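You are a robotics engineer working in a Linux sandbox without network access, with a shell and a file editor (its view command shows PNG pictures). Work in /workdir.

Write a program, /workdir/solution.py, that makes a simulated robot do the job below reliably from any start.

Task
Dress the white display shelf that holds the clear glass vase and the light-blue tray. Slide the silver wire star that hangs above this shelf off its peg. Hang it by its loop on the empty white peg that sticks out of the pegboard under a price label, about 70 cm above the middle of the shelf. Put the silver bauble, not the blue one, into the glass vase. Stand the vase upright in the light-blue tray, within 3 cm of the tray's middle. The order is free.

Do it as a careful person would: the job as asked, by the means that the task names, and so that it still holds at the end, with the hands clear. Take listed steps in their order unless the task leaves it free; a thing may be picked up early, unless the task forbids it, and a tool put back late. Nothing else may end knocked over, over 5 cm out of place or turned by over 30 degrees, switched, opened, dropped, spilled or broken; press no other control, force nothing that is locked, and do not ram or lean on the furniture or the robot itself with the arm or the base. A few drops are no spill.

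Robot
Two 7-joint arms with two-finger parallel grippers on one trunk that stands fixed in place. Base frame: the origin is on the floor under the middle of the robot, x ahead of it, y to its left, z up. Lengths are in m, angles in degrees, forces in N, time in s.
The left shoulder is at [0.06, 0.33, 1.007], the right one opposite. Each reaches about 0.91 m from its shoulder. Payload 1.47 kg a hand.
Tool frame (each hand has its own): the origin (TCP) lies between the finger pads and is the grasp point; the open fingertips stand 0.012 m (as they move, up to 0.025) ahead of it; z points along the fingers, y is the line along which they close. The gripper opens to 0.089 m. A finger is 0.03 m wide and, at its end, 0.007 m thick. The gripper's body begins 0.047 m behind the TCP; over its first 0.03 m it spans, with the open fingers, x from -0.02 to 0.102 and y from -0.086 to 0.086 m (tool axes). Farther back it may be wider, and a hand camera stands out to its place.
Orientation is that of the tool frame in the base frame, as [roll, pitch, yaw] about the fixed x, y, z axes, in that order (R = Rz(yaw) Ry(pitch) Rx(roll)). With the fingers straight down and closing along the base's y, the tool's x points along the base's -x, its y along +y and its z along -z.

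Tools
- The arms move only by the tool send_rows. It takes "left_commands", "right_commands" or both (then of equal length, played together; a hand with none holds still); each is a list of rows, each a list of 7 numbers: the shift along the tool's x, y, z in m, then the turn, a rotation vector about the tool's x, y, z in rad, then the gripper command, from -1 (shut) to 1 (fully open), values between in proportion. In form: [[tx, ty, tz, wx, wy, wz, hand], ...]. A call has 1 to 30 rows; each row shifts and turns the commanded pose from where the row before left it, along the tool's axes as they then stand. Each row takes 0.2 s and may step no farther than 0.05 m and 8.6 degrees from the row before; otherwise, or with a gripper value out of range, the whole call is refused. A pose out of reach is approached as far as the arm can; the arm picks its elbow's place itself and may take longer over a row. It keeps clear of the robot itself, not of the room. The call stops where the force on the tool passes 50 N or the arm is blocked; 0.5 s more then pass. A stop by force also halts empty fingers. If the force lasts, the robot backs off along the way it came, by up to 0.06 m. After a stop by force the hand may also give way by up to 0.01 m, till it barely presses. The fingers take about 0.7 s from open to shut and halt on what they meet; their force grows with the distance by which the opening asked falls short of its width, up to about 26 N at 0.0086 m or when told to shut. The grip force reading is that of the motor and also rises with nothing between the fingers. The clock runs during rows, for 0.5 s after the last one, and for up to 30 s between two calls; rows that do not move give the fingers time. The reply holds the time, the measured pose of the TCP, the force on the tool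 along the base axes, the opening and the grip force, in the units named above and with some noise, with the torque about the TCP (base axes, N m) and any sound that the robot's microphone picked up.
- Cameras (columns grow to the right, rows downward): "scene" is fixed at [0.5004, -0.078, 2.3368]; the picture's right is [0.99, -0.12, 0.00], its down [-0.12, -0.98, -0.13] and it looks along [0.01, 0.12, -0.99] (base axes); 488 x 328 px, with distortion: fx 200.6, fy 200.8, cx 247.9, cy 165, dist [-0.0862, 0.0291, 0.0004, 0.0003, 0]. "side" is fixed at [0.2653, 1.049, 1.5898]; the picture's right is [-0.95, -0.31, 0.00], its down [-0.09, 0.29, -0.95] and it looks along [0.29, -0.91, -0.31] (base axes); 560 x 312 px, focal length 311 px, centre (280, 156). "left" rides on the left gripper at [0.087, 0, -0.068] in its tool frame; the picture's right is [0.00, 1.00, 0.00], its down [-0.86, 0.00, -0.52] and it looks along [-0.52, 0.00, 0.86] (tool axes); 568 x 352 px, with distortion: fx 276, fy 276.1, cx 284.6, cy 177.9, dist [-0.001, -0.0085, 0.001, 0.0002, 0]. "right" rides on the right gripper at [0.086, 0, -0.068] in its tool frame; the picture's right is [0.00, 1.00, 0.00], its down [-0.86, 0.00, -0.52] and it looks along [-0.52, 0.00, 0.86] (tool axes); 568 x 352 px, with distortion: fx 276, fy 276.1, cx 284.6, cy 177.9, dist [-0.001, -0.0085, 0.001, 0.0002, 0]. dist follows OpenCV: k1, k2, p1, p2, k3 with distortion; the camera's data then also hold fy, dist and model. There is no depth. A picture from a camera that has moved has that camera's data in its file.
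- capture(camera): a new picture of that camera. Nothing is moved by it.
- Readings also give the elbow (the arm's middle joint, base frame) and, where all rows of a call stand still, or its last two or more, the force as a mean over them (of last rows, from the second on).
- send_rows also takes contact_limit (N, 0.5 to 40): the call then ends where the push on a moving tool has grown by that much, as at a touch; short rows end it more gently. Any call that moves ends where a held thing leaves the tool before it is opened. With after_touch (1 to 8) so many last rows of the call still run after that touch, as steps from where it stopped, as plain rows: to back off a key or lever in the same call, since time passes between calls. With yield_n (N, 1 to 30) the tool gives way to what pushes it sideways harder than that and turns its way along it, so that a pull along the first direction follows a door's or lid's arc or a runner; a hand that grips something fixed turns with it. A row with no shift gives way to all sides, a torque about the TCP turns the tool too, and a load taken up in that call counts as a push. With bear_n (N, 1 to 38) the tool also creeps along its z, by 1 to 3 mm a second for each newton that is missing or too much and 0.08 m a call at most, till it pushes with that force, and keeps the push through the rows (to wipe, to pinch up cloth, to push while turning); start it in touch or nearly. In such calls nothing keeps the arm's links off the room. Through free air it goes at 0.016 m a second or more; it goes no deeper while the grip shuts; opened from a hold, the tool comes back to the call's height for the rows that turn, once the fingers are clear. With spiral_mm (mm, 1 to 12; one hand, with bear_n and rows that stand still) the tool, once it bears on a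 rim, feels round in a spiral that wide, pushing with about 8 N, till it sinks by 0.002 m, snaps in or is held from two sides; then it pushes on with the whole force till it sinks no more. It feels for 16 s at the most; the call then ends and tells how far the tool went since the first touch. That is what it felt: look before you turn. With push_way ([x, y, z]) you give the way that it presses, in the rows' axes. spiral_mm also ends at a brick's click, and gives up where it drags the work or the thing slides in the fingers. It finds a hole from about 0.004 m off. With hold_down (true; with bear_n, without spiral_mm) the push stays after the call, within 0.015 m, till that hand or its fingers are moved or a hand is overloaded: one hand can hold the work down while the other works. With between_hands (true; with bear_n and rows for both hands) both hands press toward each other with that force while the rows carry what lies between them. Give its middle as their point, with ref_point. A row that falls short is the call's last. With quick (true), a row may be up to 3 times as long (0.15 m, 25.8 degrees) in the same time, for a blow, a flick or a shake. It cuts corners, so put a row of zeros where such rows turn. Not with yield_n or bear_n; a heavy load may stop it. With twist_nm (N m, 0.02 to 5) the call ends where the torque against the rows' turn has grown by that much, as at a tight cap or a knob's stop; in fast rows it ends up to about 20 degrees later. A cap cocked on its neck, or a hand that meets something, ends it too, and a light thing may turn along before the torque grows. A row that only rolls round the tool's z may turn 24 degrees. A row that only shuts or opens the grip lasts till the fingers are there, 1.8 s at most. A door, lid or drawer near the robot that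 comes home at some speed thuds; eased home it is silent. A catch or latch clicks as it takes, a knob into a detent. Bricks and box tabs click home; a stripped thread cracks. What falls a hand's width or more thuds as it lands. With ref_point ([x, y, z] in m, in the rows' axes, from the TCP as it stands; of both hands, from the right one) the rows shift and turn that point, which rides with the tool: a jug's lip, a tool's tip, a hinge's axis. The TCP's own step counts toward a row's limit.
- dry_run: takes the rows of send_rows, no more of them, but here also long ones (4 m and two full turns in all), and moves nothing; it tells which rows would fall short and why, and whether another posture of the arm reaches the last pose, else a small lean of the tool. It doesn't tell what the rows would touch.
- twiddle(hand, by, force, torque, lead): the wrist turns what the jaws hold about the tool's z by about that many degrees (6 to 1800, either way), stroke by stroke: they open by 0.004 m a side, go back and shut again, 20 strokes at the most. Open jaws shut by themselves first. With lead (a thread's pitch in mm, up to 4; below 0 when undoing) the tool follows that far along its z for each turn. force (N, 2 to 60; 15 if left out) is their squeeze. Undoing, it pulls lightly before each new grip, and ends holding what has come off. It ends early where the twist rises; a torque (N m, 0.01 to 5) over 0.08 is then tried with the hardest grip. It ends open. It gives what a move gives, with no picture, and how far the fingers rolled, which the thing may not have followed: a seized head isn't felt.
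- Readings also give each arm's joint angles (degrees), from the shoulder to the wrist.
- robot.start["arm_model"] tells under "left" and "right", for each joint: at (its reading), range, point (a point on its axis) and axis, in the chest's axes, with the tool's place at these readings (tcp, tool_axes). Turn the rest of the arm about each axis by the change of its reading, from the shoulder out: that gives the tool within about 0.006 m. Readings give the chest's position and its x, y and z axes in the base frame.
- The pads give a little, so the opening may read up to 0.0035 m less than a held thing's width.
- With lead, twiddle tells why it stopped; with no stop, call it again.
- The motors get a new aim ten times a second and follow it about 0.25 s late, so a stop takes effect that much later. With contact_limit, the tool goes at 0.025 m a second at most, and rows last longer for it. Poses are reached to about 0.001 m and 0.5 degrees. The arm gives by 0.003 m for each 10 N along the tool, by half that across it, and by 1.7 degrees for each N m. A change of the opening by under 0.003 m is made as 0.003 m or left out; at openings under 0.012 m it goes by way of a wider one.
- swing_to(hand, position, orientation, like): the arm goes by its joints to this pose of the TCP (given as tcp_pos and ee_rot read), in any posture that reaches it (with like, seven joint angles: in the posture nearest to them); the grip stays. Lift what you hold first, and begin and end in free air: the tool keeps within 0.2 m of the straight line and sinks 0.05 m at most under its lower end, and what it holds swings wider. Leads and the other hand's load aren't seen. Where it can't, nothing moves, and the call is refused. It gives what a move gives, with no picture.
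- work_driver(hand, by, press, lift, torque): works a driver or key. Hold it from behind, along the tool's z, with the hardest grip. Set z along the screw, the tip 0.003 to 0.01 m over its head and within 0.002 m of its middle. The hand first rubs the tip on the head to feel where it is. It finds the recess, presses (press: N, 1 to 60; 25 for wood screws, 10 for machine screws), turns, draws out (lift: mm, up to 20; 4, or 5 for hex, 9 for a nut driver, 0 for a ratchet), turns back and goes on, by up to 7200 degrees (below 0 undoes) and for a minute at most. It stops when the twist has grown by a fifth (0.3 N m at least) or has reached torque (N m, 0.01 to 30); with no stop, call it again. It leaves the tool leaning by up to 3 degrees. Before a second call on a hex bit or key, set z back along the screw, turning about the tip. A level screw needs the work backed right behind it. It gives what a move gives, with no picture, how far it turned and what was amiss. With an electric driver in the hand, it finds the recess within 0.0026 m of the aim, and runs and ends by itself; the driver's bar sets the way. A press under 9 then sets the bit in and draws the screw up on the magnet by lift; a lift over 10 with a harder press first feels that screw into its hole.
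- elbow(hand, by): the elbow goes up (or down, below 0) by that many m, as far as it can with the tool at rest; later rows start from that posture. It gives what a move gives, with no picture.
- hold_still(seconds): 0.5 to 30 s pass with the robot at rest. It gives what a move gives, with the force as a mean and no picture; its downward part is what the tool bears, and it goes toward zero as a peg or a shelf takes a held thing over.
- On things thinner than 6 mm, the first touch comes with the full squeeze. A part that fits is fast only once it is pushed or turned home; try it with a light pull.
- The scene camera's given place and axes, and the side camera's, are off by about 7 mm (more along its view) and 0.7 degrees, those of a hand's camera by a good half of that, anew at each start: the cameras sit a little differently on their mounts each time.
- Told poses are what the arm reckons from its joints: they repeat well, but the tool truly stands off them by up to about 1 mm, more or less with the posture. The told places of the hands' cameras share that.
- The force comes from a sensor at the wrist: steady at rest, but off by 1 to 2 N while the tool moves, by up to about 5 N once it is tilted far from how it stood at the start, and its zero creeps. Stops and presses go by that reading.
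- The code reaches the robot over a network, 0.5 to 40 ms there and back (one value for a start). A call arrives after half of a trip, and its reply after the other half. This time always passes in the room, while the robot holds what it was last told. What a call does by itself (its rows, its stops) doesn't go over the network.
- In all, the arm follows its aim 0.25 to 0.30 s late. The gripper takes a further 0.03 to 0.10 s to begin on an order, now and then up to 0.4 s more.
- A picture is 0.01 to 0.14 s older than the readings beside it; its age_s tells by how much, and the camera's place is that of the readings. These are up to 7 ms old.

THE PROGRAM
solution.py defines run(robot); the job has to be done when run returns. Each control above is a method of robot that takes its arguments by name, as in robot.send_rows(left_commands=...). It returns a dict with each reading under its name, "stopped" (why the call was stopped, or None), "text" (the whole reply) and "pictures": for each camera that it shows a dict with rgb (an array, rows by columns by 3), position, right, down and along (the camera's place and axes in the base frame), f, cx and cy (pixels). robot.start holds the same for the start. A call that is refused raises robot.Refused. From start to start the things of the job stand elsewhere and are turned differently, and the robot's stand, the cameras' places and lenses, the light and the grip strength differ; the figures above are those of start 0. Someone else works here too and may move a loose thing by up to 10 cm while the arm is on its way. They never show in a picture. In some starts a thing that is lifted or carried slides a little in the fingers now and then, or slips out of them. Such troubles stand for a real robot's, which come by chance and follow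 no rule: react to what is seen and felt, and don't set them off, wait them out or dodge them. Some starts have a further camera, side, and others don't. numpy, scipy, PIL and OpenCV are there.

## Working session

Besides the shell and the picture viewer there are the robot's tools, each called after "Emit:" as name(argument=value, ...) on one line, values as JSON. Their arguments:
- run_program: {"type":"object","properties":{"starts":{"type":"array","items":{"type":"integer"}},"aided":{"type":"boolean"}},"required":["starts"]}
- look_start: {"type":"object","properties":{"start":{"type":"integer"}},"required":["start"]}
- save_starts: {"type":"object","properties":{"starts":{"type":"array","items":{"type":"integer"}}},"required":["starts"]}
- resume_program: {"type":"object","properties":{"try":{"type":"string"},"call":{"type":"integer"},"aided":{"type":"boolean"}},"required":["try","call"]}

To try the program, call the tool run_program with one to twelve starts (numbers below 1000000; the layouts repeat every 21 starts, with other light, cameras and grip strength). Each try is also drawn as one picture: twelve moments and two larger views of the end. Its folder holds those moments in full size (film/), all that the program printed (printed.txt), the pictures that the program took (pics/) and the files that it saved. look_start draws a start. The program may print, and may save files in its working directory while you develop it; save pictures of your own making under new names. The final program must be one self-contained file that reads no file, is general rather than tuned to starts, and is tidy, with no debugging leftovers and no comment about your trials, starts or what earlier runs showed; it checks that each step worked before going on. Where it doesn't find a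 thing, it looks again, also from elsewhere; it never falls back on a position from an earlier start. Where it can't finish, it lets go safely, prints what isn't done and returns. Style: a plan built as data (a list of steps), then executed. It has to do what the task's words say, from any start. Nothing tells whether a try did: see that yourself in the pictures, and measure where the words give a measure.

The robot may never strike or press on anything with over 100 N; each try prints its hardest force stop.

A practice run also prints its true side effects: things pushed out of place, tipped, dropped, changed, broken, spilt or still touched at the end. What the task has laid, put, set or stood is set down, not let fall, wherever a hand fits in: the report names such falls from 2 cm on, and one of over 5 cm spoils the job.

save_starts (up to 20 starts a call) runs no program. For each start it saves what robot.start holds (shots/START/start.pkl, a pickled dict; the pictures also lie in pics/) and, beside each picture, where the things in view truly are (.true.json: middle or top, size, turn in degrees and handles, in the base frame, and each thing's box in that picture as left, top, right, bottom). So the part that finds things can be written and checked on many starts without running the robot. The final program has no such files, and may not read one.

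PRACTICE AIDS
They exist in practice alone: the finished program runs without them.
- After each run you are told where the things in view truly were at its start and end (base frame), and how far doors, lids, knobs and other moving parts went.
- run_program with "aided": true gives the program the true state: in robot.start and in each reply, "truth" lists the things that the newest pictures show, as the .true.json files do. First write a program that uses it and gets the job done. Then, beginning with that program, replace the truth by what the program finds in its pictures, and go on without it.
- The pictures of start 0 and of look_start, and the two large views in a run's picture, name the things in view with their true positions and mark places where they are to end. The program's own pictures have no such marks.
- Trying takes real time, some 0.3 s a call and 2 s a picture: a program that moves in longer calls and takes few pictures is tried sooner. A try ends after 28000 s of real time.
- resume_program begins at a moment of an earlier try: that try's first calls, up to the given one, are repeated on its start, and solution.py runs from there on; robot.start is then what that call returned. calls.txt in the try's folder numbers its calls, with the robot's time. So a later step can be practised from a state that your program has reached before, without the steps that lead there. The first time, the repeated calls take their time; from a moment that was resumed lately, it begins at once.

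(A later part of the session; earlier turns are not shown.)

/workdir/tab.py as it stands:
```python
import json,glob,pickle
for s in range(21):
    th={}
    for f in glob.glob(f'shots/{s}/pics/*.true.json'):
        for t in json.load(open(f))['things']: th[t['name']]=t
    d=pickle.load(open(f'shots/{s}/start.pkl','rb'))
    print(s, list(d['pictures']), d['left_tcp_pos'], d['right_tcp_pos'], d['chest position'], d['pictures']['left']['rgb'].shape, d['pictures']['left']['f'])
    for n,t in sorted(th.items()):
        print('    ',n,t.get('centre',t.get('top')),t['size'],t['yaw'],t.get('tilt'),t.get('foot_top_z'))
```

```bash
cd /workdir; cat src/c_view.py src/d_find.py
```

```text
# ---------------------------------------------------------------- pictures and camera calibration


def blur(image, sigma):
    return cv2.GaussianBlur(image, (0, 0), sigma)


def disc(size):
    return cv2.getStructuringElement(cv2.MORPH_ELLIPSE, (size, size))


def pose_of(numbers):
    """The pose given by a shift and a rotation vector."""
    return Pose(np.array(numbers[:3]), Rot.from_rotvec(numbers[3:6]).as_matrix())


def sample(image, uv):
    """The image's values at these pixels, and zero outside it."""
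    u, v = np.moveaxis(uv, -1, 0)
    return ndimage.map_coordinates(image, [v, u], order=1, prefilter=False)


class View:
    """A hand camera's picture, freed of distortion, with the place it was taken from."""

    def __init__(self, picture, hand, mount):
        self.hand = hand
        self.f = float(picture["f"])
        self.centre = np.array([picture["cx"], picture["cy"]], float)
        self.K = np.array([[self.f, 0, self.centre[0]], [0, self.f, self.centre[1]], [0, 0, 1]])
        lens = self.K.copy()
        lens[1, 1] = picture.get("fy", self.f)
        rgb = np.asarray(picture["rgb"], np.float32)
        self.size = rgb.shape[1::-1]
        maps = cv2.initUndistortRectifyMap(lens, np.array(picture.get("dist", [0.0] * 5), float),
                                           None, self.K, self.size, cv2.CV_32FC1)
        self.rgb = cv2.remap(rgb, *maps, cv2.INTER_CUBIC, borderMode=cv2.BORDER_REPLICATE)
        self.gray = self.rgb.mean(2)
        self.level = float(np.percentile(self.gray, 75))
        fingers = cv2.morphologyEx(np.uint8(self.gray < 0.33 * self.level), cv2.MORPH_OPEN, disc(15))
        self.free = np.float32(cv2.dilate(fingers, disc(15)) == 0)
        axes = np.column_stack([picture["right"], picture["down"], picture["along"]])
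        self.told = Pose(np.array(picture["position"], float), Rot.from_matrix(axes).as_matrix())
        self.holes = self.find_holes()
        self.maps = {}
        self.set_mount(mount)

    def set_mount(self, mount):
        self.eye, self.R = compose(self.told, pose_of(mount))

    def depth(self, points):
        return (points - self.eye) @ self.R[:, 2]

    def project(self, points):
        local = (points - self.eye) @ self.R
        return local[..., :2] / np.maximum(local[..., 2:], 1e-3) * self.f + self.centre

    def sees(self, points):
        return sample(self.free, self.project(points))

    def on_plane(self, uv, axis, level):
        """Where the pixels' rays meet the plane on which that coordinate has that level."""
        rays = np.column_stack([(uv - self.centre) / self.f, np.ones(len(uv))]) @ self.R.T
        return self.eye + rays * ((level - self.eye[axis]) / rays[:, axis])[:, None]

    def homography(self, origin, first, second):
        """From steps along two vectors, starting at origin, to pixels."""
        return self.K @ self.R.T @ np.column_stack([first, second, origin - self.eye])

    def find_holes(self):
        """Centres of the small dark dots."""
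        gray = blur(self.gray, 0.7)
        dark = 1 - gray / np.maximum(cv2.morphologyEx(gray, cv2.MORPH_CLOSE, disc(13)), 30)
        weights = np.clip(dark - np.maximum(0.09, 0.5 * cv2.dilate(dark, disc(17))), 0, None)
        n, labels, stats, _ = cv2.connectedComponentsWithStats(np.uint8(weights > 0))
        centres = np.reshape(ndimage.center_of_mass(weights, labels, range(1, n)), (-1, 2))[:, ::-1]
        box, area = stats[1:, 2:4], stats[1:, 4]
        good = ((area >= 3) & (area > 0.5 * box.prod(1)) & (box.max(1) <= 13)
                & (box.max(1) <= 2.5 * box.min(1)) & (sample(self.free, centres) > 0.99))
        return centres[good]


def holes_on(view, axis, level, reach=0.8):
    """The dots whose rays meet a plane within reach of the camera."""
    points = view.on_plane(view.holes, axis, level)
    return view.holes[(view.depth(points) > 0) & (np.linalg.norm(points - view.eye, axis=1) < reach)]


def regularity(values):
    """Sum of the phases of values within the hole pitch: large if they lie on its grid."""
    return np.exp(2j * np.pi * values / HOLE_PITCH).sum(0)


def wrapped(offsets):
    return (offsets + HOLE_PITCH / 2) % HOLE_PITCH - HOLE_PITCH / 2


def guess_board(view, distances):
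    """Strength of the best hole grid in a view, and one hole of that grid."""
    def grid(x):
        return regularity(view.on_plane(holes_on(view, 0, x), 0, x)[:, 1:])

    x = max(distances, key=lambda x: np.abs(grid(x)).sum())
    return np.abs(grid(x)).mean(), np.r_[x, np.angle(grid(x)) * HOLE_PITCH / (2 * np.pi)]


def grid_errors(view, holes, mount, board):
    """By how many pixels the dots miss the grid through the hole at board."""
    view.set_mount(mount)
    points = view.on_plane(holes, 0, board[0])
    points[:, 1:] -= wrapped(points[:, 1:] - board[1:])
    return view.project(points) - holes


def robust_fit(errors, start, scale):
    return least_squares(errors, start, loss="cauchy", f_scale=scale, x_scale=0.003, max_nfev=30).x


def fit_board(view, near):
    """The board as this view alone has it: camera turn, one hole, and the dots that fit."""
    view.set_mount(np.zeros(6))
    _, board = guess_board(view, near + np.arange(-0.03, 0.03, 0.002))
    holes, x = holes_on(view, 0, board[0]), np.r_[0, 0, 0, board]

    def errors(x):
        return grid_errors(view, holes, np.r_[0, 0, 0, x[:3]], x[3:])

    if len(holes) < 60:
        return x[:3], x[3:], holes[:0]
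    for scale in (2.0, 0.5):
        x = robust_fit(lambda x: np.r_[errors(x).ravel(), x[:3] / (0.3 * DEG)], x, scale)
    return x[:3], x[3:], holes[np.abs(errors(x)).max(1) < 0.7]


def calibrate(views, near):
    """How the cameras truly sit on the hands, and one hole of the pegboard.

    Each view by itself gives the hole grid only up to whole pitches. The cameras' shifts are
    those that bring all views onto one grid.
    """
    fits = [(view, *fit_board(view, near)) for view in views]
    fits = [fit for fit in fits if len(fit[3]) >= 60]
    shifts = np.array(list(itertools.product(np.arange(-0.012, 0.0121, 0.0015), repeat=3)))
    mounts, boards = {}, []
    for hand in HANDS:
        own = [fit for fit in fits if fit[0].hand == hand]
        if len(own) < 3:
            raise Trouble(f"the {hand} camera has seen too little of the pegboard")
        seen = np.array([board + shifts @ view.told.R.T for view, _, board, _ in own])
        mean = np.angle(regularity(seen)) * HOLE_PITCH / (2 * np.pi)
        mean[:, 0] = np.median(seen[..., 0], 0)
        spread = np.minimum(np.abs(wrapped(seen - mean)), 0.006) ** 2
        best = np.argmin(spread.sum((0, 2)) / 0.0015**2 + (shifts**2).sum(1) / 0.004**2)
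        mounts[hand] = np.r_[shifts[best], np.median([fit[1] for fit in own], 0)]
        boards.append(mean[best])

    def errors(x):
        own = dict(zip(HANDS, (x[:6], x[6:12])))
        parts = [grid_errors(view, holes[::len(holes) // 60], own[view.hand], x[12:]).ravel()
                 for view, _, _, holes in fits]
        return np.concatenate(parts + [x[:12] / 0.004])

    x = np.r_[mounts["left"], mounts["right"], boards[0] + wrapped(boards[1] - boards[0]) / 2]
    x = robust_fit(errors, x, 1.0)
    mounts = dict(zip(HANDS, (x[:6], x[6:12])))
    miss = np.percentile(np.abs(errors(x)), 75)
    for view in views:
        view.set_mount(mounts[view.hand])
    if miss > 1.2:
        raise Trouble("the views of the pegboard don't agree")
    return mounts, x[12:]


def shelf_height(views, board_x):
    """The level at which the holes along the shelf's front have the pegboard's pitch."""
    def strength(z):
        total = 0
        for view in views:
            points = view.on_plane(holes_on(view, 2, z, 1.0), 2, z)
            front = np.abs(points[:, 0] - (board_x - SHELF_DEPTH + 0.04)) < 0.035
            total += np.abs(regularity(points[front, 1])) - np.sqrt(front.sum())
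        return total

    return max(np.arange(0.55, 0.95, 0.001), key=strength)
# ---------------------------------------------------------------- finding the things

Wall = namedtuple("Wall", "x shelf")
Sighting = namedtuple("Sighting", "pose score")


def hexagon(radius, height):
    angles = np.arange(6) * 60 * DEG
    return np.column_stack([radius * np.cos(angles), radius * np.sin(angles), np.full(6, height)])


def closed(corners):
    return list(zip(corners, np.roll(corners, 1, 0)))


def star_wires():
    """The star's wires around its middle as it hangs: outline, spokes and loop."""
    angles, radii = np.arange(10) * 36 * DEG, np.tile([STAR_RADIUS, STAR_RADIUS / 2], 5)
    corners = radii[:, None] * (np.outer(np.sin(angles), LEFT) + np.outer(np.cos(angles), UP))
    spokes = [(side * STAR_BULGE * AHEAD, corner) for side in (-1, 1) for corner in corners]
    loop = [(a * [1, side, 1], b * [1, side, 1]) for side in (-1, 1)
            for a, b in zip(STAR_LOOP, STAR_LOOP[1:])]
    return closed(corners) + spokes + loop


def peg_wires(length):
    """A peg's rod and turned-up tip, from where the rod bends."""
    return [(np.zeros(3), (length - 0.01) * AHEAD), (np.zeros(3), PEG_TIP)]


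class Shape:
    """Lines by which a thing is known in a picture: wires, or dark and pale edges of glass."""

    def __init__(self, lines, spacing, thickness=0.0, pale=()):
        self.thickness = thickness
        self.points, self.ways = along(list(lines) + list(pale), spacing)
        self.tones = np.ones(len(self.points), np.float32)
        self.tones[len(along(lines, spacing)[0]):] = -1


def vase_shape(spacing):
    foot, belly, neck = (hexagon(*ring) for ring in VASE_INSIDE)
    rim = hexagon(*(VASE_INSIDE[-1] + VASE_OUTSIDE[-1]) / 2)
    edges = closed(foot) + closed(belly) + list(zip(foot, belly)) + list(zip(belly, neck))
    return Shape(edges, spacing, pale=closed(rim))


def without_pattern(view, wall):
    """The picture's relative brightness, less the pegboard's repeating pattern where that shows."""
    if "plain" not in view.maps:
        gray = np.log(np.maximum(blur(view.gray, 0.6), 0.1 * view.level))
        H = view.homography(np.array([wall.x, 0, wall.shelf]), HOLE_PITCH * LEFT, HOLE_PITCH * UP)
        flags = cv2.INTER_CUBIC | cv2.WARP_INVERSE_MAP
        steps = [(1, 0), (0, 1), (1, 1), (1, -1), (2, 1), (1, -2)]
        others = [cv2.warpPerspective(gray, H @ [[1, 0, s * a], [0, 1, s * b], [0, 0, 1]] @ np.linalg.inv(H),
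                                      view.size, flags=flags, borderMode=cv2.BORDER_REPLICATE)
                  for a, b in steps for s in (-1, 1)]
        columns, rows = np.meshgrid(*map(np.arange, view.size))
        _, height, ahead = np.moveaxis(np.dstack([columns, rows, rows * 0 + 1]) @ np.linalg.inv(H).T, -1, 0)
        board = blur(np.float32((ahead > 0) & (height > ahead)), 3)
        view.maps["plain"] = gray - board * np.median(others, 0) - (1 - board) * blur(gray, 6)
    return view.maps["plain"]


def line_field(view, wall, shape, near):
    """Two maps that tell how clearly, and at which doubled angle, a line runs through each pixel."""
    image, sigma, faint = without_pattern(view, wall), 1.3, 0.008
    if shape.thickness:
        sigma = max(1.2, 0.45 * shape.thickness * view.f / np.linalg.norm(near - view.eye))
        image, faint = -np.minimum(np.abs(image), 0.15), 0.012
    image = blur(image, sigma)
    xx, yy, xy = (cv2.Sobel(image, -1, *order, scale=sigma**2 / 4) for order in ((2, 0), (0, 2), (1, 1)))
    field = np.dstack([yy - xx, -2 * xy])
    return field * (view.free / np.sqrt(blur((field**2).sum(-1), 3 * sigma) + faint**2))[..., None]


def lines_in(view, shape, p, R):
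    """Pixels of a shape's points in each pose, and the cosine and sine of their doubled angles."""
    to_camera = np.float32(view.R.T @ R).transpose(0, 2, 1)
    points = np.float32(shape.points) @ to_camera + np.float32((p - view.eye) @ view.R)[:, None]
    ways = np.float32(shape.ways) @ to_camera
    flat = points[..., :2] / np.maximum(points[..., 2:], 1e-3)
    du, dv = np.moveaxis(ways[..., :2] - flat * ways[..., 2:], -1, 0)
    weight = shape.tones / (du * du + dv * dv + 0.03)
    return flat * view.f + np.float32(view.centre), (du * du - dv * dv) * weight, 2 * du * dv * weight


def rough_scores(view, field, shape, p, R, tolerance):
    """How well lines run within some pixels of the shape's, for very many poses."""
    angles = np.arange(8) * np.pi / 4
    maps = np.zeros((8, view.size[1] + 2, view.size[0] + 2), np.float32)
    for layer, angle in zip(maps, angles):
        strength = blur(field @ np.float32([np.cos(angle), np.sin(angle)]), 1.0)
        strength = blur(cv2.dilate(strength, disc(2 * tolerance + 1)), tolerance / 2)
        layer[1:-1, 1:-1] = strength
    maps -= maps.mean(0)
    scores = []
    for k in range(0, len(p), 5000):
        uv, cos, sin = lines_in(view, shape, p[k:k + 5000], R[k:k + 5000])
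        u, v = np.moveaxis(np.clip(uv + 1.5, 0, np.add(view.size, 1)).astype(int), -1, 0)
        scores.append(maps[np.round(np.arctan2(sin, cos) * 4 / np.pi).astype(int), v, u].mean(1))
    return np.concatenate(scores)


def fine_scores(view, field, shape, p, R):
    uv, cos, sin = lines_in(view, shape, p, R)
    seen = cv2.remap(field, uv, None, cv2.INTER_LINEAR)
    return (seen[..., 0] * cos + seen[..., 1] * sin).mean(1)


def settle(views, fields, shape, pose, spread, rounds=12):
    """The best fit near a pose. Spread gives the doubt in its three shifts and three turns."""
    random, spread = np.random.default_rng(0), np.array(spread, float)
    best, scatter = np.zeros(6), np.diag(spread)
    for _ in range(rounds):
        tries = best + np.vstack([np.zeros(6), random.normal(size=(300, 6)) @ scatter])
        p, R = pose.p + tries[:, :3], Rot.from_rotvec(tries[:, 3:]).as_matrix() @ pose.R
        scores = sum(fine_scores(view, field, shape, p, R) for view, field in zip(views, fields))
        order = np.argsort(-scores)
        best = tries[order[0]]
        elite = tries[order[:16]] - best
        scatter = np.linalg.cholesky(elite.T @ elite / 16 + np.diag((0.03 * spread) ** 2 + 1e-18)).T
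    found = Pose(p[order[0]], R[order[0]])
    seen = sum(view.sees(place(found, shape.points)).mean() for view in views)
    return Sighting(found, scores[order[0]] / max(seen, 0.7 * min(len(views), 2)))


def search(views, wall, rough, fine, p, R, spread, tolerance=4, count=8):
    """The best fits of a shape, beginning from the most promising of many poses."""
    fields = [line_field(view, wall, fine, p.mean(0)) for view in views]
    scores = sum(rough_scores(view, field, rough, p, R, tolerance) for view, field in zip(views, fields))
    found = []
    for _ in range(count):
        i = np.argmax(scores)
        found.append(settle(views, fields, fine, Pose(p[i], R[i]), spread, rounds=6))
        twist = np.abs(R - R[i]).max((1, 2))
        scores[(np.linalg.norm(p - p[i], axis=1) < 0.015) & (twist < 0.2)] = -np.inf
    return sorted(found, key=lambda sighting: -sighting.score)


def refit(views, wall, shape, pose, spread):
    fields = [line_field(view, wall, shape, pose.p) for view in views]
    return settle(views, fields, shape, pose, spread)


def grid(*ranges):
    return np.stack(np.meshgrid(*ranges, indexing="ij"), -1).reshape(-1, len(ranges))


def shelf_area(wall, step, margin, near=None, within=0.0):
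    """Places on the shelf that are that far from its back, and near a place if one is given."""
    places = grid(np.arange(wall.x - SHELF_DEPTH, wall.x - margin, step), np.arange(-0.8, 0.8, step),
                  [wall.shelf])
    return places if near is None else places[np.linalg.norm((places - near)[:, :2], axis=1) <= within]


def find_vase(views, wall, near=None, within=0.0):
    """The upright vase's foot."""
    step = 0.008 if near is None else 0.005
    places, yaws = shelf_area(wall, step, 0.06, near, within), np.arange(0, 60, 7.5) * DEG
    p = np.repeat(places, len(yaws), 0)
    R = np.tile(Rot.from_euler("z", yaws).as_matrix(), (len(places), 1, 1))
    shape = vase_shape(0.008)
    best = search(views, wall, vase_shape(0.03), shape, p, R, [0.004, 0.004, 0, 0, 0, 3 * DEG])[0]
    return refit(views, wall, shape, best.pose, [0.001, 0.001, 0.001, 0, 0, DEG])


def find_star(views, wall):
    """The middle of the star, hanging flat in front of the pegboard."""
    p = grid(wall.x - np.arange(0.04, 0.32, 0.02), np.arange(-0.6, 0.8, 0.012),
             wall.shelf + np.arange(0.25, 0.7, 0.012))
    R = np.broadcast_to(np.eye(3), (len(p), 3, 3))
    rough = Shape(star_wires()[:20], 0.06, STAR_WIRE)
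    best = search(views, wall, rough, STAR, p, R, [0.008, 0.005, 0.005, DEG, DEG, 2 * DEG], 5, 4)[0]
    return refit(views, wall, STAR, best.pose, [0.002, 0.002, 0.002, DEG, DEG, DEG])


def fit_peg(views, wall, near):
    """Where the rod of the peg that runs near a place bends up into its tip."""
    def fit(length):
        bend = Pose(np.array([wall.x - length, near[1], near[2]]), np.eye(3))
        return Shape(peg_wires(length), 0.003, 2 * PEG_RADIUS), bend

    rod, bend = fit(0.15)
    near = refit(views, wall, rod, bend, [0, 0.003, 0.003, 0, 0, 0]).pose.p
    fields = [line_field(view, wall, rod, near) for view in views]
    lengths = np.arange(0.10, 0.36, 0.001)
    totals = []
    for length in lengths:
        shape, bend = fit(length)
        score = sum(fine_scores(view, field, shape, bend.p[None], bend.R[None])[0]
                    for view, field in zip(views, fields))
        totals.append((score - 0.25 * len(views)) * len(shape.points))
    shape, bend = fit(lengths[np.argmax(totals)])
    return settle(views, fields, shape, bend, [0.001, 0.001, 0.001, 0, 0, 0], rounds=5)


def find_pegs(views, wall):
    """Rods that stick out of the pegboard at about the height that the task names."""
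    p = grid([wall.x - 0.18], np.arange(-0.6, 0.8, 0.004),
             wall.shelf + PEG_HEIGHT + np.arange(-0.1, 0.1, 0.004))
    R = np.broadcast_to(np.eye(3), (len(p), 3, 3))
    rod = Shape(peg_wires(0.18)[:1], 0.005, 2 * PEG_RADIUS)
    return search(views, wall, rod, rod, p, R, [0, 0.002, 0.002, 0, 0, 0], 2, 10)


STAR = Shape(star_wires(), 0.008, STAR_WIRE)
```

```bash
cd /workdir; cat src/e_rig.py; cat dev/s1.py dev/wrap.py dev/data.py dev/lib.py dev/fake.py build.sh
```

```text
# ---------------------------------------------------------------- moving the arms

Route = namedtuple("Route", "cost poses")
Choice = namedtuple("Choice", "cost hand way poses")
NO_LOAD = np.zeros((0, 4))


def steps_between(a, b, pace, spin):
    return max(1, int(np.ceil(max(np.linalg.norm(b.p - a.p) / pace,
                                  angle_between(a.R, b.R) / spin) - 1e-6)))


def crowding(gaps, comfort=0.03):
    """A cost that grows as balls come nearer to obstacles than is comfortable."""
    return (np.maximum(0, 1 - gaps / comfort) ** 2).sum(-1)


def camera_pose(eye, target, top):
    """The tool pose whose camera sees target from eye, a little above the fingers."""
    right, down, ahead = (frame(target - eye, -np.asarray(top)) @ turn(UP, -90 * DEG)).T
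    R = turn(right, -8 * DEG) @ np.column_stack([right, down, ahead]) @ CAMERA_AXES.T
    R = Rot.from_matrix(R).as_matrix()
    return Pose(eye - R @ CAMERA_PLACE, R)


class Rig:
    """The robot, with its latest readings and the room that it has to keep clear of."""

    def __init__(self, robot):
        self.robot, self.readings = robot, robot.start
        self.arms = {hand: Arm(robot.start, hand) for hand in HANDS}
        self.asked = dict.fromkeys(HANDS, WIDE_OPEN)
        self.load = dict.fromkeys(HANDS, NO_LOAD)
        self.mounts = dict.fromkeys(HANDS, np.zeros(6))
        self.room = Room({"trunk": trunk(self.arms.values())})
        self.random = np.random.default_rng(0)

    def pose(self, hand):
        angles = self.readings[f"{hand}_ee_rot"]
        return Pose(np.array(self.readings[f"{hand}_tcp_pos"], float),
                    Rot.from_euler("xyz", angles, degrees=True).as_matrix())

    def posture(self, hand):
        return np.radians(self.readings[f"{hand}_joint angles"])

    def width(self, hand):
        return self.readings[f"{hand}_gripper_width"]

    def force(self, hand):
        self.readings = self.robot.hold_still(seconds=0.6)
        return np.array(self.readings.get(f"{hand}_mean force", self.readings[f"{hand}_force"]))

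    def picture(self, hand):
        return View(self.robot.capture(camera=hand)["pictures"][hand], hand, self.mounts[hand])

    def send(self, hand, moves, **options):
        command = 2 * self.asked[hand] / WIDE_OPEN - 1
        rows = [[*map(float, move), float(command)] for move in moves]
        self.readings = self.robot.send_rows(**{f"{hand}_commands": rows}, **options)
        return self.readings["stopped"]

    def grip(self, hand, opening):
        self.asked[hand] = opening
        self.send(hand, [np.zeros(6)])
        return self.width(hand)

    def glide(self, hand, *poses, pace=0.03, touch=None):
        """Move in straight lines through the poses. With touch, tell whether one ended it."""
        moves, at = [], self.pose(hand)
        for pose in poses:
            n = steps_between(at, pose, pace, min(8 * DEG, pace * 250 * DEG))
            twist = Rot.from_matrix(at.R.T @ pose.R).as_rotvec() / n
            for k in range(n):
                R = at.R @ Rot.from_rotvec(twist * k).as_matrix()
                moves.append(np.r_[R.T @ (pose.p - at.p) / n, twist])
            at = pose
        options = {"contact_limit": touch} if touch else {}
        for k in range(0, len(moves), 30):
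            stopped = self.send(hand, moves[k:k + 30], **options)
            if stopped and touch:
                return True
            if stopped:
                raise Trouble(f"the {hand} arm was stopped: {stopped}")
        now = self.pose(hand)
        if np.linalg.norm(now.p - at.p) > 0.012 or angle_between(now.R, at.R) > 5 * DEG:
            raise Trouble(f"the {hand} arm fell short of its aim")
        return False

    def surroundings(self, hand, room=None):
        other = HANDS[hand == "left"]
        return (room or self.room).plus(other_arm=self.arms[other].rods(self.posture(other)))

    def balls(self, hand, opening=None):
        return np.vstack([hand_balls(self.width(hand) if opening is None else opening),
                          self.load[hand]])

    def gaps(self, hand, q, room, balls):
        """For each posture, how far each ball of the arm, hand and load is from touching."""
        arm = self.arms[hand]
        tcp, rot, points, _ = arm.forward(q)
        centres = balls[:, :3] @ rot.transpose(0, 2, 1) + tcp[:, None]
        upper_arm = rod_distance(centres, arm.shoulder, points[:, 2:3]) - 0.08 - balls[:, 3]
        return np.hstack([np.minimum(room.gaps(centres, balls[:, 3]), upper_arm),
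                          room.gaps(*arm.links(q))])

    def rehearse(self, hand, q, p, R, room, balls, margin):
        """Follow straight lines through poses (p, R) from postures q, many at once.

        Gives the indices of those that get through, their last postures and their costs.
        """
        arm, alive = self.arms[hand], np.arange(len(q))
        gaps, slack = self.gaps(hand, q, room, balls), arm.slack(q)
        margin = np.minimum(margin, gaps.min(1) - 0.002)
        least_slack = np.minimum(9 * DEG, slack - DEG)
        gaps, slack = np.ones_like(gaps), np.ones_like(slack)
        for leg in range(p.shape[1] - 1):
            shift = p[:, leg + 1] - p[:, leg]
            twist = Rot.from_matrix(np.swapaxes(R[:, leg], 1, 2) @ R[:, leg + 1]).as_rotvec()
            steps = np.ceil(np.maximum(np.linalg.norm(shift, axis=1) / 0.03,
                                       np.linalg.norm(twist, axis=1) / (8 * DEG)))
            for k in itertools.count(1):
                i = alive[steps[alive] >= k]
                if not len(i):
                    break
                share = (k / steps[i])[:, None]
                aim = R[i, leg] @ Rot.from_rotvec(twist[i] * share).as_matrix()
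                after, ok = arm.solve(p[i, leg] + shift[i] * share, aim, q[i], 3)
                ok &= np.abs(after - q[i]).max(1) < 22 * DEG
                q[i], slack[i] = after, np.minimum(slack[i], arm.slack(after))
                gaps[i] = np.minimum(gaps[i], self.gaps(hand, after, room, balls))
                ok &= (slack[i] > least_slack[i]) & (gaps[i].min(1) > margin[i])
                alive = np.setdiff1d(alive, i[~ok])
        cost = crowding(gaps) + np.maximum(0, 2.5 - slack / (10 * DEG)) + arm.awkwardness(q)
        return alive, q[alive], cost[alive]

    def ways(self, hand, p, R, spread):
        """Ways to poses (p, R) through two poses between, bent at random by about spread."""
        arm, now, n = self.arms[hand], self.posture(hand), len(p)
        seeds = np.where(self.random.random((n, 1)) < 0.4, now, (arm.low + arm.high) / 2)
        seeds += self.random.normal(0, 1, (n, 7)) * [0.5, 0.4, 0.5, 0.3, 0.5, 0.6, 1.0]
        goal, ok = arm.solve(p, R, seeds, 20, ease=0.1)
        knots = np.linspace(np.tile(now, (n, 1)), goal, 4, axis=1)
        bend = self.random.normal(0, 1, (n, 1, 7)) + self.random.normal(0, 0.6, (n, 2, 7))
        knots[:, 1:3] += bend * spread * self.random.random((n, 1, 1))
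        tcp, rot, _, _ = arm.forward(knots.reshape(-1, 7))
        tcp, rot = tcp.reshape(n, 4, 3), rot.reshape(n, 4, 3, 3)
        tcp[:, 3], rot[:, 3] = p, R
        length = np.linalg.norm(np.diff(knots, axis=1), axis=2).sum(1)
        return np.flatnonzero(ok), tcp, rot, length

    def choose(self, hand, routes, touching=(), opening=None, room=None):
        """The best of the routes for this arm, with a free way to its first pose, or None.

        Along the route itself, the things named in touching don't count as obstacles.
        """
        room, balls = self.surroundings(hand, room), self.balls(hand, opening)
        at_work, now = room.without(*touching), self.posture(hand)
        p = np.array([[pose.p for pose in route.poses] for route in routes])
        R = np.array([[pose.R for pose in route.poses] for route in routes])
        centres = balls[:, :3] @ np.swapaxes(R, -1, -2) + p[:, :, None]
        gaps = at_work.gaps(centres, balls[:, 3]).min(1)
        margins = np.minimum(0.015, room.gaps(centres[:, 0], balls[:, 3]).min(1) - 0.002)
        costs = np.array([route.cost for route in routes])
        least = np.where((gaps.min(1) > 0.002) & (margins > 0), costs + crowding(gaps), np.inf)
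        order = np.argsort(least)[:np.isfinite(least).sum()]
        best = None
        for spread, k in itertools.product((0.4, 0.8), range(0, len(order), 40)):
            if best and best.cost < least[order[k]] + 2.5:
                continue
            index = np.resize(order[k:k + 40], 400)
            i, way_p, way_R, length = self.ways(hand, p[index, 0], R[index, 0], spread)
            j, q, cost = self.rehearse(hand, np.tile(now, (len(i), 1)), way_p[i], way_R[i],
                                       room, balls, margins[index[i]])
            i = i[j]
            j, _, more = self.rehearse(hand, q, p[index[i]], R[index[i]], at_work, balls, 0.002)
            i = i[j]
            total = costs[index[i]] + 0.2 * length[i] + 0.5 * cost[j] + more
            if len(i) and (not best or total.min() < best.cost):
                i = i[np.argmin(total)]
                way = [Pose(*pose) for pose in zip(way_p[i, 1:], way_R[i, 1:])]
                best = Choice(total.min(), hand, way, routes[index[i]].poses)
        return best

    def travel(self, choice):
        """Bring the arm to the first pose of the chosen route."""
        self.glide(choice.hand, *choice.way, pace=0.045)

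    def look(self, hands, target, offset, top=None):
        """A view of target from about that offset, with top up in the picture if it is given."""
        target, offset, routes = np.array(target, float), np.array(offset, float), []
        for stray in np.linspace(0, 1, 160) ** 0.7:
            miss = self.random.normal(0, 0.25 * stray, 3)
            roll = self.random.normal(0, 0.5 * stray)
            eye = target + offset + np.linalg.norm(offset) * miss
            up = self.random.normal(size=3) if top is None else turn(offset, roll) @ top
            cost = 8 * np.linalg.norm(miss) + (0 if top is None else abs(roll))
            routes.append(Route(cost, [camera_pose(eye, target, up)]))
        choices = [choice for choice in (self.choose(hand, routes) for hand in hands) if choice]
        if not choices:
            raise Trouble("no camera can be brought to that view")
        choice = min(choices, key=lambda choice: choice.cost)
        self.travel(choice)
        return self.picture(choice.hand)

def run(robot):
    rig=Rig(robot); T={t['name']:t for t in robot.start['truth']} if isinstance(robot.start['truth'],list) else {t['name']:t for t in robot.start['truth']['things']}
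    views=[View(robot.start['pictures'][h],h,np.zeros(6)) for h in HANDS]
    X=max((guess_board(v,np.arange(0.55,1.1,0.002)) for v in views),key=lambda g:g[0])[1][0]; Z=shelf_height(views,X)
    base=rig.room.plus(board=[((X,-2,0),(X+1,2,3))],shelf=[((X-SHELF_DEPTH,-2,Z-0.06),(X,2,Z)),((X-0.52,-2,0),(X,2,Z-0.07))])
    rig.room=base.plus(unseen=[((X-0.35,-2,0),(X,2,3))])
    for h in HANDS:
        p=rig.pose(h); back=p.p[0]-(X-0.44)
        if back>0: rig.glide(h,shifted(p,-back*AHEAD))
    def look(tag,h,*a,**k):
        robot.tag=tag
        try: v=rig.look(h,*a,**k)
        except Trouble as e: print(tag,e); return
        views.append(v); return v
    look('wall',['left'],(X-0.2,0.40,Z+0.54),(-0.30,-0.22,0.08),UP-2*LEFT)
    look('wall',['left'],(X-0.2,0.42,Z+0.52),(-0.34,0,0.15),UP)
    look('wall',['left'],(X-0.2,0.38,Z+0.56),(-0.28,0.25,0.05),UP)
    look('wall',['right'],(X-0.1,-0.2,Z+0.35),(-0.38,0.0,0.2),UP+2*LEFT)
    look('wall',['right'],(X-0.12,0.0,Z+0.66),(-0.36,-0.05,-0.22),UP)
    look('wall',['right'],(X-0.12,0.0,Z+0.68),(-0.34,-0.3,0.0),UP)
    m,b=calibrate(views,X); rig.mounts=m; X=b[0]; Z=shelf_height(views,X); print(b.round(4),round(Z,3),[np.r_[m[h][:3]*1000,np.degrees(m[h][3:])].round(1).tolist() for h in HANDS])
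    star=np.array(T['wire star']['centre'])-0.0515*UP; peg=np.array(T['picture peg']['top']); vase=np.array(T['faceted glass vase']['centre'])*[1,1,0]+Z*UP
    ball=np.array(T['round bauble']['centre'])
    rig.room=base.plus(star=[(star+(-0.04,-0.21,-0.19),star+(0.04,0.21,0.27)),((X,star[1],star[2]+0.26),(X-0.33,star[1],star[2]+0.27),0.015)],
        peg=[((X,peg[1],peg[2]),(X-0.24,peg[1],peg[2]),0.02)],bay=[((X-0.35,-2,0),(X,peg[1]-0.53,Z+0.26)),((X-0.41,-2,0),(X,peg[1]-0.53,Z+0.23)),((X-0.35,-2,0),(X,peg[1]-0.57,3))],
        top=[((X-0.35,-2,Z+0.84),(X,2,3))],goods=[((X-0.33,-2,0),(X,2,Z+0.30))])
    look('peg',['right'],peg-0.04*AHEAD,(-0.17,-0.17,-0.06))
    look('peg',['right'],peg-0.04*AHEAD,(-0.17,0.0,-0.18))
    look('star',['left'],star+0.07*UP,(-0.30,-0.12,0.05),UP)
    look('star',['left'],star+0.07*UP,(-0.28,0.14,0.05),UP)
    look('shelf',['left'],(X-0.16,0.3,Z),(-0.24,0.1,0.3))
    for y in (0.05,-0.2,-0.42):
        look('shelf',['right'],(X-0.16,y,Z+0.1),(-0.10,0.0,0.42),AHEAD)
    for o in ((-0.06,0.07,0.27),(-0.10,-0.06,0.25)):
        look('vase',['right'],vase+0.2*UP,o)


# ---- development wrapper (not part of the final program)
import pickle as _pickle, time as _time, traceback as _tb
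class _Spy:
    def __init__(s, robot):
        s._r = robot; s.start = robot.start; s.Refused = robot.Refused; s.shots = []; s.calls = []; s.tag = 'start'
        s.last = {k: v for k, v in robot.start.items() if k not in ('pictures', 'truth', 'arm_model')}; s.n = 0
        s.arms = {h: Arm(robot.start, h) for h in HANDS} if 'arm_model' in robot.start else None
        s.log = open('log.txt', 'w')
        for c, p in (robot.start.get('pictures') or {}).items():
            if c in HANDS: s.keep(c, p, robot.start.get('truth'))
    def keep(s, c, p, truth):
        p = dict(p); p.update(cam=c, name=s.tag, truth=truth, state=s.last, call=s.n); s.shots.append(p)
    def __getattr__(s, name):
        def call(**kw):
            before = s.last
            try: rep = getattr(s._r, name)(**kw)
            except s.Refused as e:
                print('   REFUSED', name, str(e)[:150], np.round(kw.get('like', 0)).tolist(), file=s.log, flush=True); s.n += 1; raise
            s.n += 1
            if 'left_tcp_pos' in rep: s.last = {k: v for k, v in rep.items() if k not in ('pictures', 'truth')}
            if name == 'capture':
                s.keep(kw['camera'], rep['pictures'][kw['camera']], rep.get('truth'))
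                print(s.n, 'shot', len(s.shots) - 1, kw['camera'], s.tag, file=s.log, flush=True)
            else:
                h = kw.get('hand') or ('left' if 'left_commands' in kw else 'right' if 'right_commands' in kw else None); l = s.last
                extra = ''
                if name == 'swing_to':
                    dq = np.abs(np.array(l[h + '_joint angles']) - kw['like']).max(); extra = 'dq %.0f' % dq
                    if dq > 8: extra += ' LIKE %s TEXT %r' % (np.round(kw['like']).tolist(), rep['text'][:200])
                if name == 'send_rows': extra = '%d rows lim %s' % (len(kw[h + '_commands']), kw.get('contact_limit'))
                if name == 'send_rows':
                    arm = s.arms[h]; q = np.radians(before[h + '_joint angles'])[None]; at = arm.pose(q)
                    for r in kw[h + '_commands']:
                        at = compose(at, pose_of(r)); q, _ = arm.solve(at.p, at.R, q, 3)
                    extra += ' dq %.0f' % np.abs(np.degrees(q[0]) - l[h + '_joint angles']).max()
                heard = [x for x in rep['text'].split('\n') if 'heard' in x]
                if h: print(s.n, 't', l['clock'], name, h, extra, l[h + '_tcp_pos'], 'q', [round(a) for a in l[h + '_joint angles']], 'F', l[h + '_force'], 'w', l[h + '_gripper_width'], rep['stopped'] or '', *heard, file=s.log, flush=True)
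                else: print(s.n, 't', l['clock'], name, l.get('left_mean force'), l.get('right_mean force'), *heard, file=s.log, flush=True)
            return rep
        return call
_inner = run
def run(robot):
    global SPY
    SPY = _Spy(robot); t0 = _time.time(); c0 = _time.process_time()
    try: _inner(SPY)
    except Exception: _tb.print_exc()
    finally:
        _pickle.dump(SPY.shots, open('shots.pkl', 'wb'))
        print('calls', SPY.n, 'shots', len(SPY.shots), 'clock', SPY.last.get('clock'), 'real %.0f cpu %.0f' % (_time.time() - t0, _time.process_time() - c0))
exec(open('/workdir/dev/fake.py').read())
def survey_dir(i): return sorted(glob.glob(f'/workdir/runs/01[012]_start{i}'))[-1]
def load(d):
    sh=pickle.load(open(d+'/shots.pkl','rb')); vs=[]
    for p in sh:
        v=View(p,p['cam'],np.zeros(6)); v.tag=p['name']; v.truth=p['truth']; v.state=p['state']; vs.append(v)
    f=d+'/cal.pkl'
    if not os.path.exists(f):
        X=max((guess_board(v,np.arange(0.55,1.1,0.002)) for v in vs[:2]),key=lambda g:g[0])[1][0]
        pickle.dump(calibrate(vs[:18],X),open(f,'wb'))
    m,b=pickle.load(open(f,'rb'))
    for v in vs: v.set_mount(m[v.hand])
    return vs,m,b
def things(vs):
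    T={}; balls=[]
    for v in vs:
        for t in (v.truth['things'] if isinstance(v.truth,dict) else v.truth or []):
            if t['name']=='round bauble' and not any(np.allclose(t['centre'],b,atol=0.01) for b in balls): balls.append(t['centre'])
            T.setdefault(t['name'],t)
    T['balls']=balls; return T
def u8(a): return np.clip(a,0,255).astype(np.uint8)
def draw(v,segs,S=2,col=(255,0,0),im=None):
    if im is None: im=cv2.resize(u8(v.rgb),None,fx=S,fy=S,interpolation=cv2.INTER_CUBIC)
    for a,b in segs:
        if v.depth(a)>0.02 and v.depth(b)>0.02:
            uv=((v.project(np.array([a,b]))+0.5)*S-0.5)*16; cv2.line(im,tuple(uv[0].astype(int)),tuple(uv[1].astype(int)),col,1,cv2.LINE_AA,4)
    return im
import sys,glob,pickle,time,os
sys.path.insert(0,'/workdir/dev')
for _f in sorted(glob.glob('/workdir/src/*.py')): exec(compile(open(_f).read(),_f,'exec'))
from mont import mont
np.set_printoptions(precision=4,suppress=True,linewidth=200)
def start(i): return pickle.load(open(f'/workdir/shots/{i}/start.pkl','rb'))
exec(open('/workdir/dev/lib.py').read())
import json
def truth(i):
    T={}
    for f in glob.glob(f'/workdir/shots/{i}/pics/*.true.json'):
        for t in json.load(open(f))['things']: T.setdefault(t['name'],t)
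    return T
class Fake:
    class Refused(Exception): pass
    def __init__(s,i):
        s.start=start(i); s.start['truth']=list(truth(i).values()); s.state={k:v for k,v in s.start.items() if k not in('pictures','truth')}
        s.arms={h:Arm(s.start,h) for h in HANDS}; s.q={h:np.radians(s.start[h+'_joint angles']) for h in HANDS}; s.t=0; s.tag=''; s.verbose=False
    def send_rows(s,**kw):
        h='left' if 'left_commands' in kw else 'right'; arm=s.arms[h]; q=s.q[h][None]; at=arm.pose(q)
        for r in kw[h+'_commands']:
            at=compose(at,pose_of(r)); q,ok=arm.solve(at.p,at.R,q,4); s.t+=0.2
        s.t+=0.5; s.q[h]=q[0]; at=arm.pose(q); st=dict(s.state)
        st[h+'_tcp_pos']=at.p; st[h+'_ee_rot']=Rot.from_matrix(at.R).as_euler('xyz',degrees=True); st[h+'_joint angles']=np.degrees(q[0]); st[h+'_gripper_width']=(r[6]+1)/2*WIDE_OPEN; st['stopped']=None; st['clock']=s.t
        s.state=st; return st
#!/bin/bash
# usage: build.sh [extra files...]   (no args: final program)
cd /workdir; python3 - "$@" <<'P'
import glob,sys
parts=[open(f).read().strip('\n') for f in sorted(glob.glob('src/*.py'))+sys.argv[1:]]
open('solution.py','w').write('\n\n\n'.join(parts)+'\n')
P
python3 -m py_compile solution.py && wc -l solution.py; rm -rf __pycache__
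```

```bash
cd /workdir; cat dev/u5.py dev/mont.py; python3 tab.py | head -30; python3 dev/mont.py runs/010_start0 "range(2,18)" 4 0.8
```

```text
exec(open('/workdir/dev/data.py').read())
def verr(s,t): 
    y=np.degrees(np.arctan2(s.pose.R[1,0],s.pose.R[0,0])); return '%s %+.0f° s%.2f'%(((s.pose.p-[*t['centre'][:2],0.76])*1000).round().astype(int),(y-t['yaw']+30)%60-30,s.score)
for i in range(21):
    vs,m,b=load(survey_dir(i)); T=things(vs); wall=Wall(b[0],0.76); t=T['faceted glass vase']; t0=time.time()
    s=find_vase([v for v in vs if v.tag=='shelf'],wall); t1=time.time()
    cl=[v for v in vs if v.tag=='vase']; c=np.array([*t['centre'][:2],0.76])+[0.02,0.03,0]
    s2=find_vase(cl,wall,c,0.13); t2=time.time(); s3=find_vase(cl[:1],wall,c,0.13); s4=find_vase(cl[1:],wall,c,0.13)
    no=find_vase(cl,wall,c+[0,0.2,0],0.13)
    print(i,verr(s,t),'|',verr(s2,t),'|',verr(s3,t),'|',verr(s4,t),'| null %.2f'%no.score,'%.1f %.1f'%(t1-t0,t2-t1),flush=True)
import sys,pickle,cv2,numpy as np
def mont(ims,cols=2,scale=1.5,out='v/a.png',labels=None):
    o=[]
    for i,im in enumerate(ims):
        if im.ndim==2: im=np.dstack([im]*3)
        im=cv2.resize(np.ascontiguousarray(im[...,::-1]),None,fx=scale,fy=scale,interpolation=cv2.INTER_CUBIC)
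        cv2.putText(im,str(i if labels is None else labels[i]),(5,22),0,0.7,(0,0,255),2); o.append(im)
    H=max(i.shape[0] for i in o);W=max(i.shape[1] for i in o)
    o=[cv2.copyMakeBorder(i,0,H-i.shape[0],0,W-i.shape[1],0) for i in o]
    while len(o)%cols: o.append(np.zeros_like(o[0]))
    cv2.imwrite('/workdir/'+out,np.vstack([np.hstack(o[i:i+cols]) for i in range(0,len(o),cols)]))
if __name__=='__main__':
    sh=pickle.load(open(sys.argv[1]+'/shots.pkl','rb')); idx=eval(sys.argv[2]) if sys.argv[2]!='all' else range(len(sh))
    mont([sh[i]['rgb'] for i in idx],int(sys.argv[3]),float(sys.argv[4]),sys.argv[5] if len(sys.argv)>5 else 'v/a.png',labels=[f"{i} {sh[i]['name']}" for i in idx])
0 ['scene', 'right', 'left', 'side'] [0.3269, 0.3295, 1.2294] [0.3271, -0.33, 1.2294] [0.0, -0.0002, 1.0067] (352, 568, 3) 276.0
     faceted glass vase [0.557, -0.455, 0.904] [0.152, 0.132, 0.289] 169.0 0 [0.76, 1.049]
     picture peg [0.69, -0.011, 1.458] [0.04, 0.22] -90.0 None None
     round bauble [0.59, 0.142, 0.797] [0.06, 0.06, 0.075] 109.0 0 [0.76, 0.835]
     vase [0.557, -0.455, 0.772] [0.071, 0.071] 169.0 None None
     weighing tray floor [0.599, -0.022, 0.762] [0.164, 0.134] 7.0 None None
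     wire star [0.596, 0.384, 1.275] [0.394, 0.066, 0.44] -90.0 1 [1.052, 1.498]
1 ['scene', 'right', 'left', 'side'] [0.327, 0.3302, 1.2294] [0.327, -0.3299, 1.2296] [-0.0, -0.0001, 1.0068] (352, 568, 3) 276.0
     faceted glass vase [0.601, -0.467, 0.904] [0.152, 0.132, 0.289] -91.0 0 [0.76, 1.049]
     picture peg [0.69, -0.061, 1.458] [0.04, 0.22] -90.0 None None
     round bauble [0.669, -0.094, 0.797] [0.06, 0.06, 0.075] 9.0 0 [0.76, 0.835]
     vase [0.601, -0.467, 0.772] [0.071, 0.071] -91.0 None None
     weighing tray floor [0.684, -0.247, 0.762] [0.164, 0.134] -162.0 None None
     wire star [0.596, 0.334, 1.275] [0.394, 0.066, 0.44] -90.0 1 [1.052, 1.498]
2 ['scene', 'right', 'left', 'side'] [0.3206, 0.6342, 1.2297] [0.3271, -0.33, 1.2291] [0.0, 0.0001, 1.007] (352, 568, 3) 276.0
     faceted glass vase [0.705, -0.325, 0.904] [0.152, 0.132, 0.289] 46.0 0 [0.76, 1.049]
     picture peg [0.69, 0.089, 1.458] [0.04, 0.22] -90.0 None None
     round bauble [0.751, 0.205, 0.797] [0.06, 0.06, 0.075] -16.0 0 [0.76, 0.835]
     small glitter penguin [0.624, -0.563, 1.138] [0.15, 0.131, 0.252] -60.0 0 [1.012, 1.264]
     vase [0.705, -0.325, 0.772] [0.071, 0.071] 46.0 None None
     weighing tray floor [0.654, -0.109, 0.762] [0.164, 0.134] 92.0 None None
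     wire star [0.596, 0.484, 1.275] [0.394, 0.066, 0.44] -90.0 1 [1.052, 1.498]
3 ['scene', 'right', 'left', 'side'] [0.3266, 0.3304, 1.229] [0.3269, -0.3302, 1.2294] [0.0, 0.0, 1.007] (352, 568, 3) 276.0
     faceted glass vase [0.554, -0.375, 0.904] [0.152, 0.132, 0.289] 71.0 0 [0.76, 1.049]
     picture peg [0.69, -0.011, 1.458] [0.04, 0.22] -90.0 None None
     round bauble [0.682, 0.332, 0.797] [0.06, 0.06, 0.075] 168.0 0 [0.76, 0.835]
     vase [0.554, -0.375, 0.772] [0.071, 0.071] 71.0 None None
     weighing tray floor [0.547, -0.097, 0.762] [0.164, 0.134] -176.0 None None
     wire star [0.596, 0.384, 1.275] [0.394, 0.066, 0.44] -90.0 1 [1.052, 1.498]
4 ['scene', 'right', 'left', 'side'] [0.2929, 0.6551, 1.2296] [0.3271, -0.3303, 1.2297] [0.0, 0.0002, 1.007] (352, 568, 3) 276.0Traceback (most recent call last):
  File "/workdir/dev/mont.py", line 13, in <module>
    sh=pickle.load(open(sys.argv[1]+'/shots.pkl','rb')); idx=eval(sys.argv[2]) if sys.argv[2]!='all' else range(len(sh))
                   ~~~~^^^^^^^^^^^^^^^^^^^^^^^^^^^^^^^
FileNotFoundError: [Errno 2] No such file or directory: 'runs/010_start0/shots.pkl'
```

View /workdir/start0/pics/000_side.png

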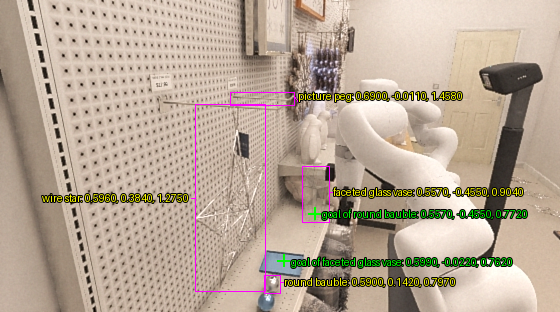

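```bash
cd /workdir; ls runs | tr '\n' ' '; python3 dev/mont.py $(ls -d runs/01[012]_start3 | tail -1) "range(0,18)" 4 0.8
```

```text
003_start0 004_start0 005_start0 006_start0 007_start0 008_start4 009_start0 009_start12 009_start4 010_start10 010_start12 010_start4 011_start0 011_start1 011_start2 011_start3 011_start5 011_start6 011_start7 011_start8 011_start9 012_start11 012_start13 012_start14 012_start15 012_start16 012_start17 012_start18 012_start19 012_start20 
```

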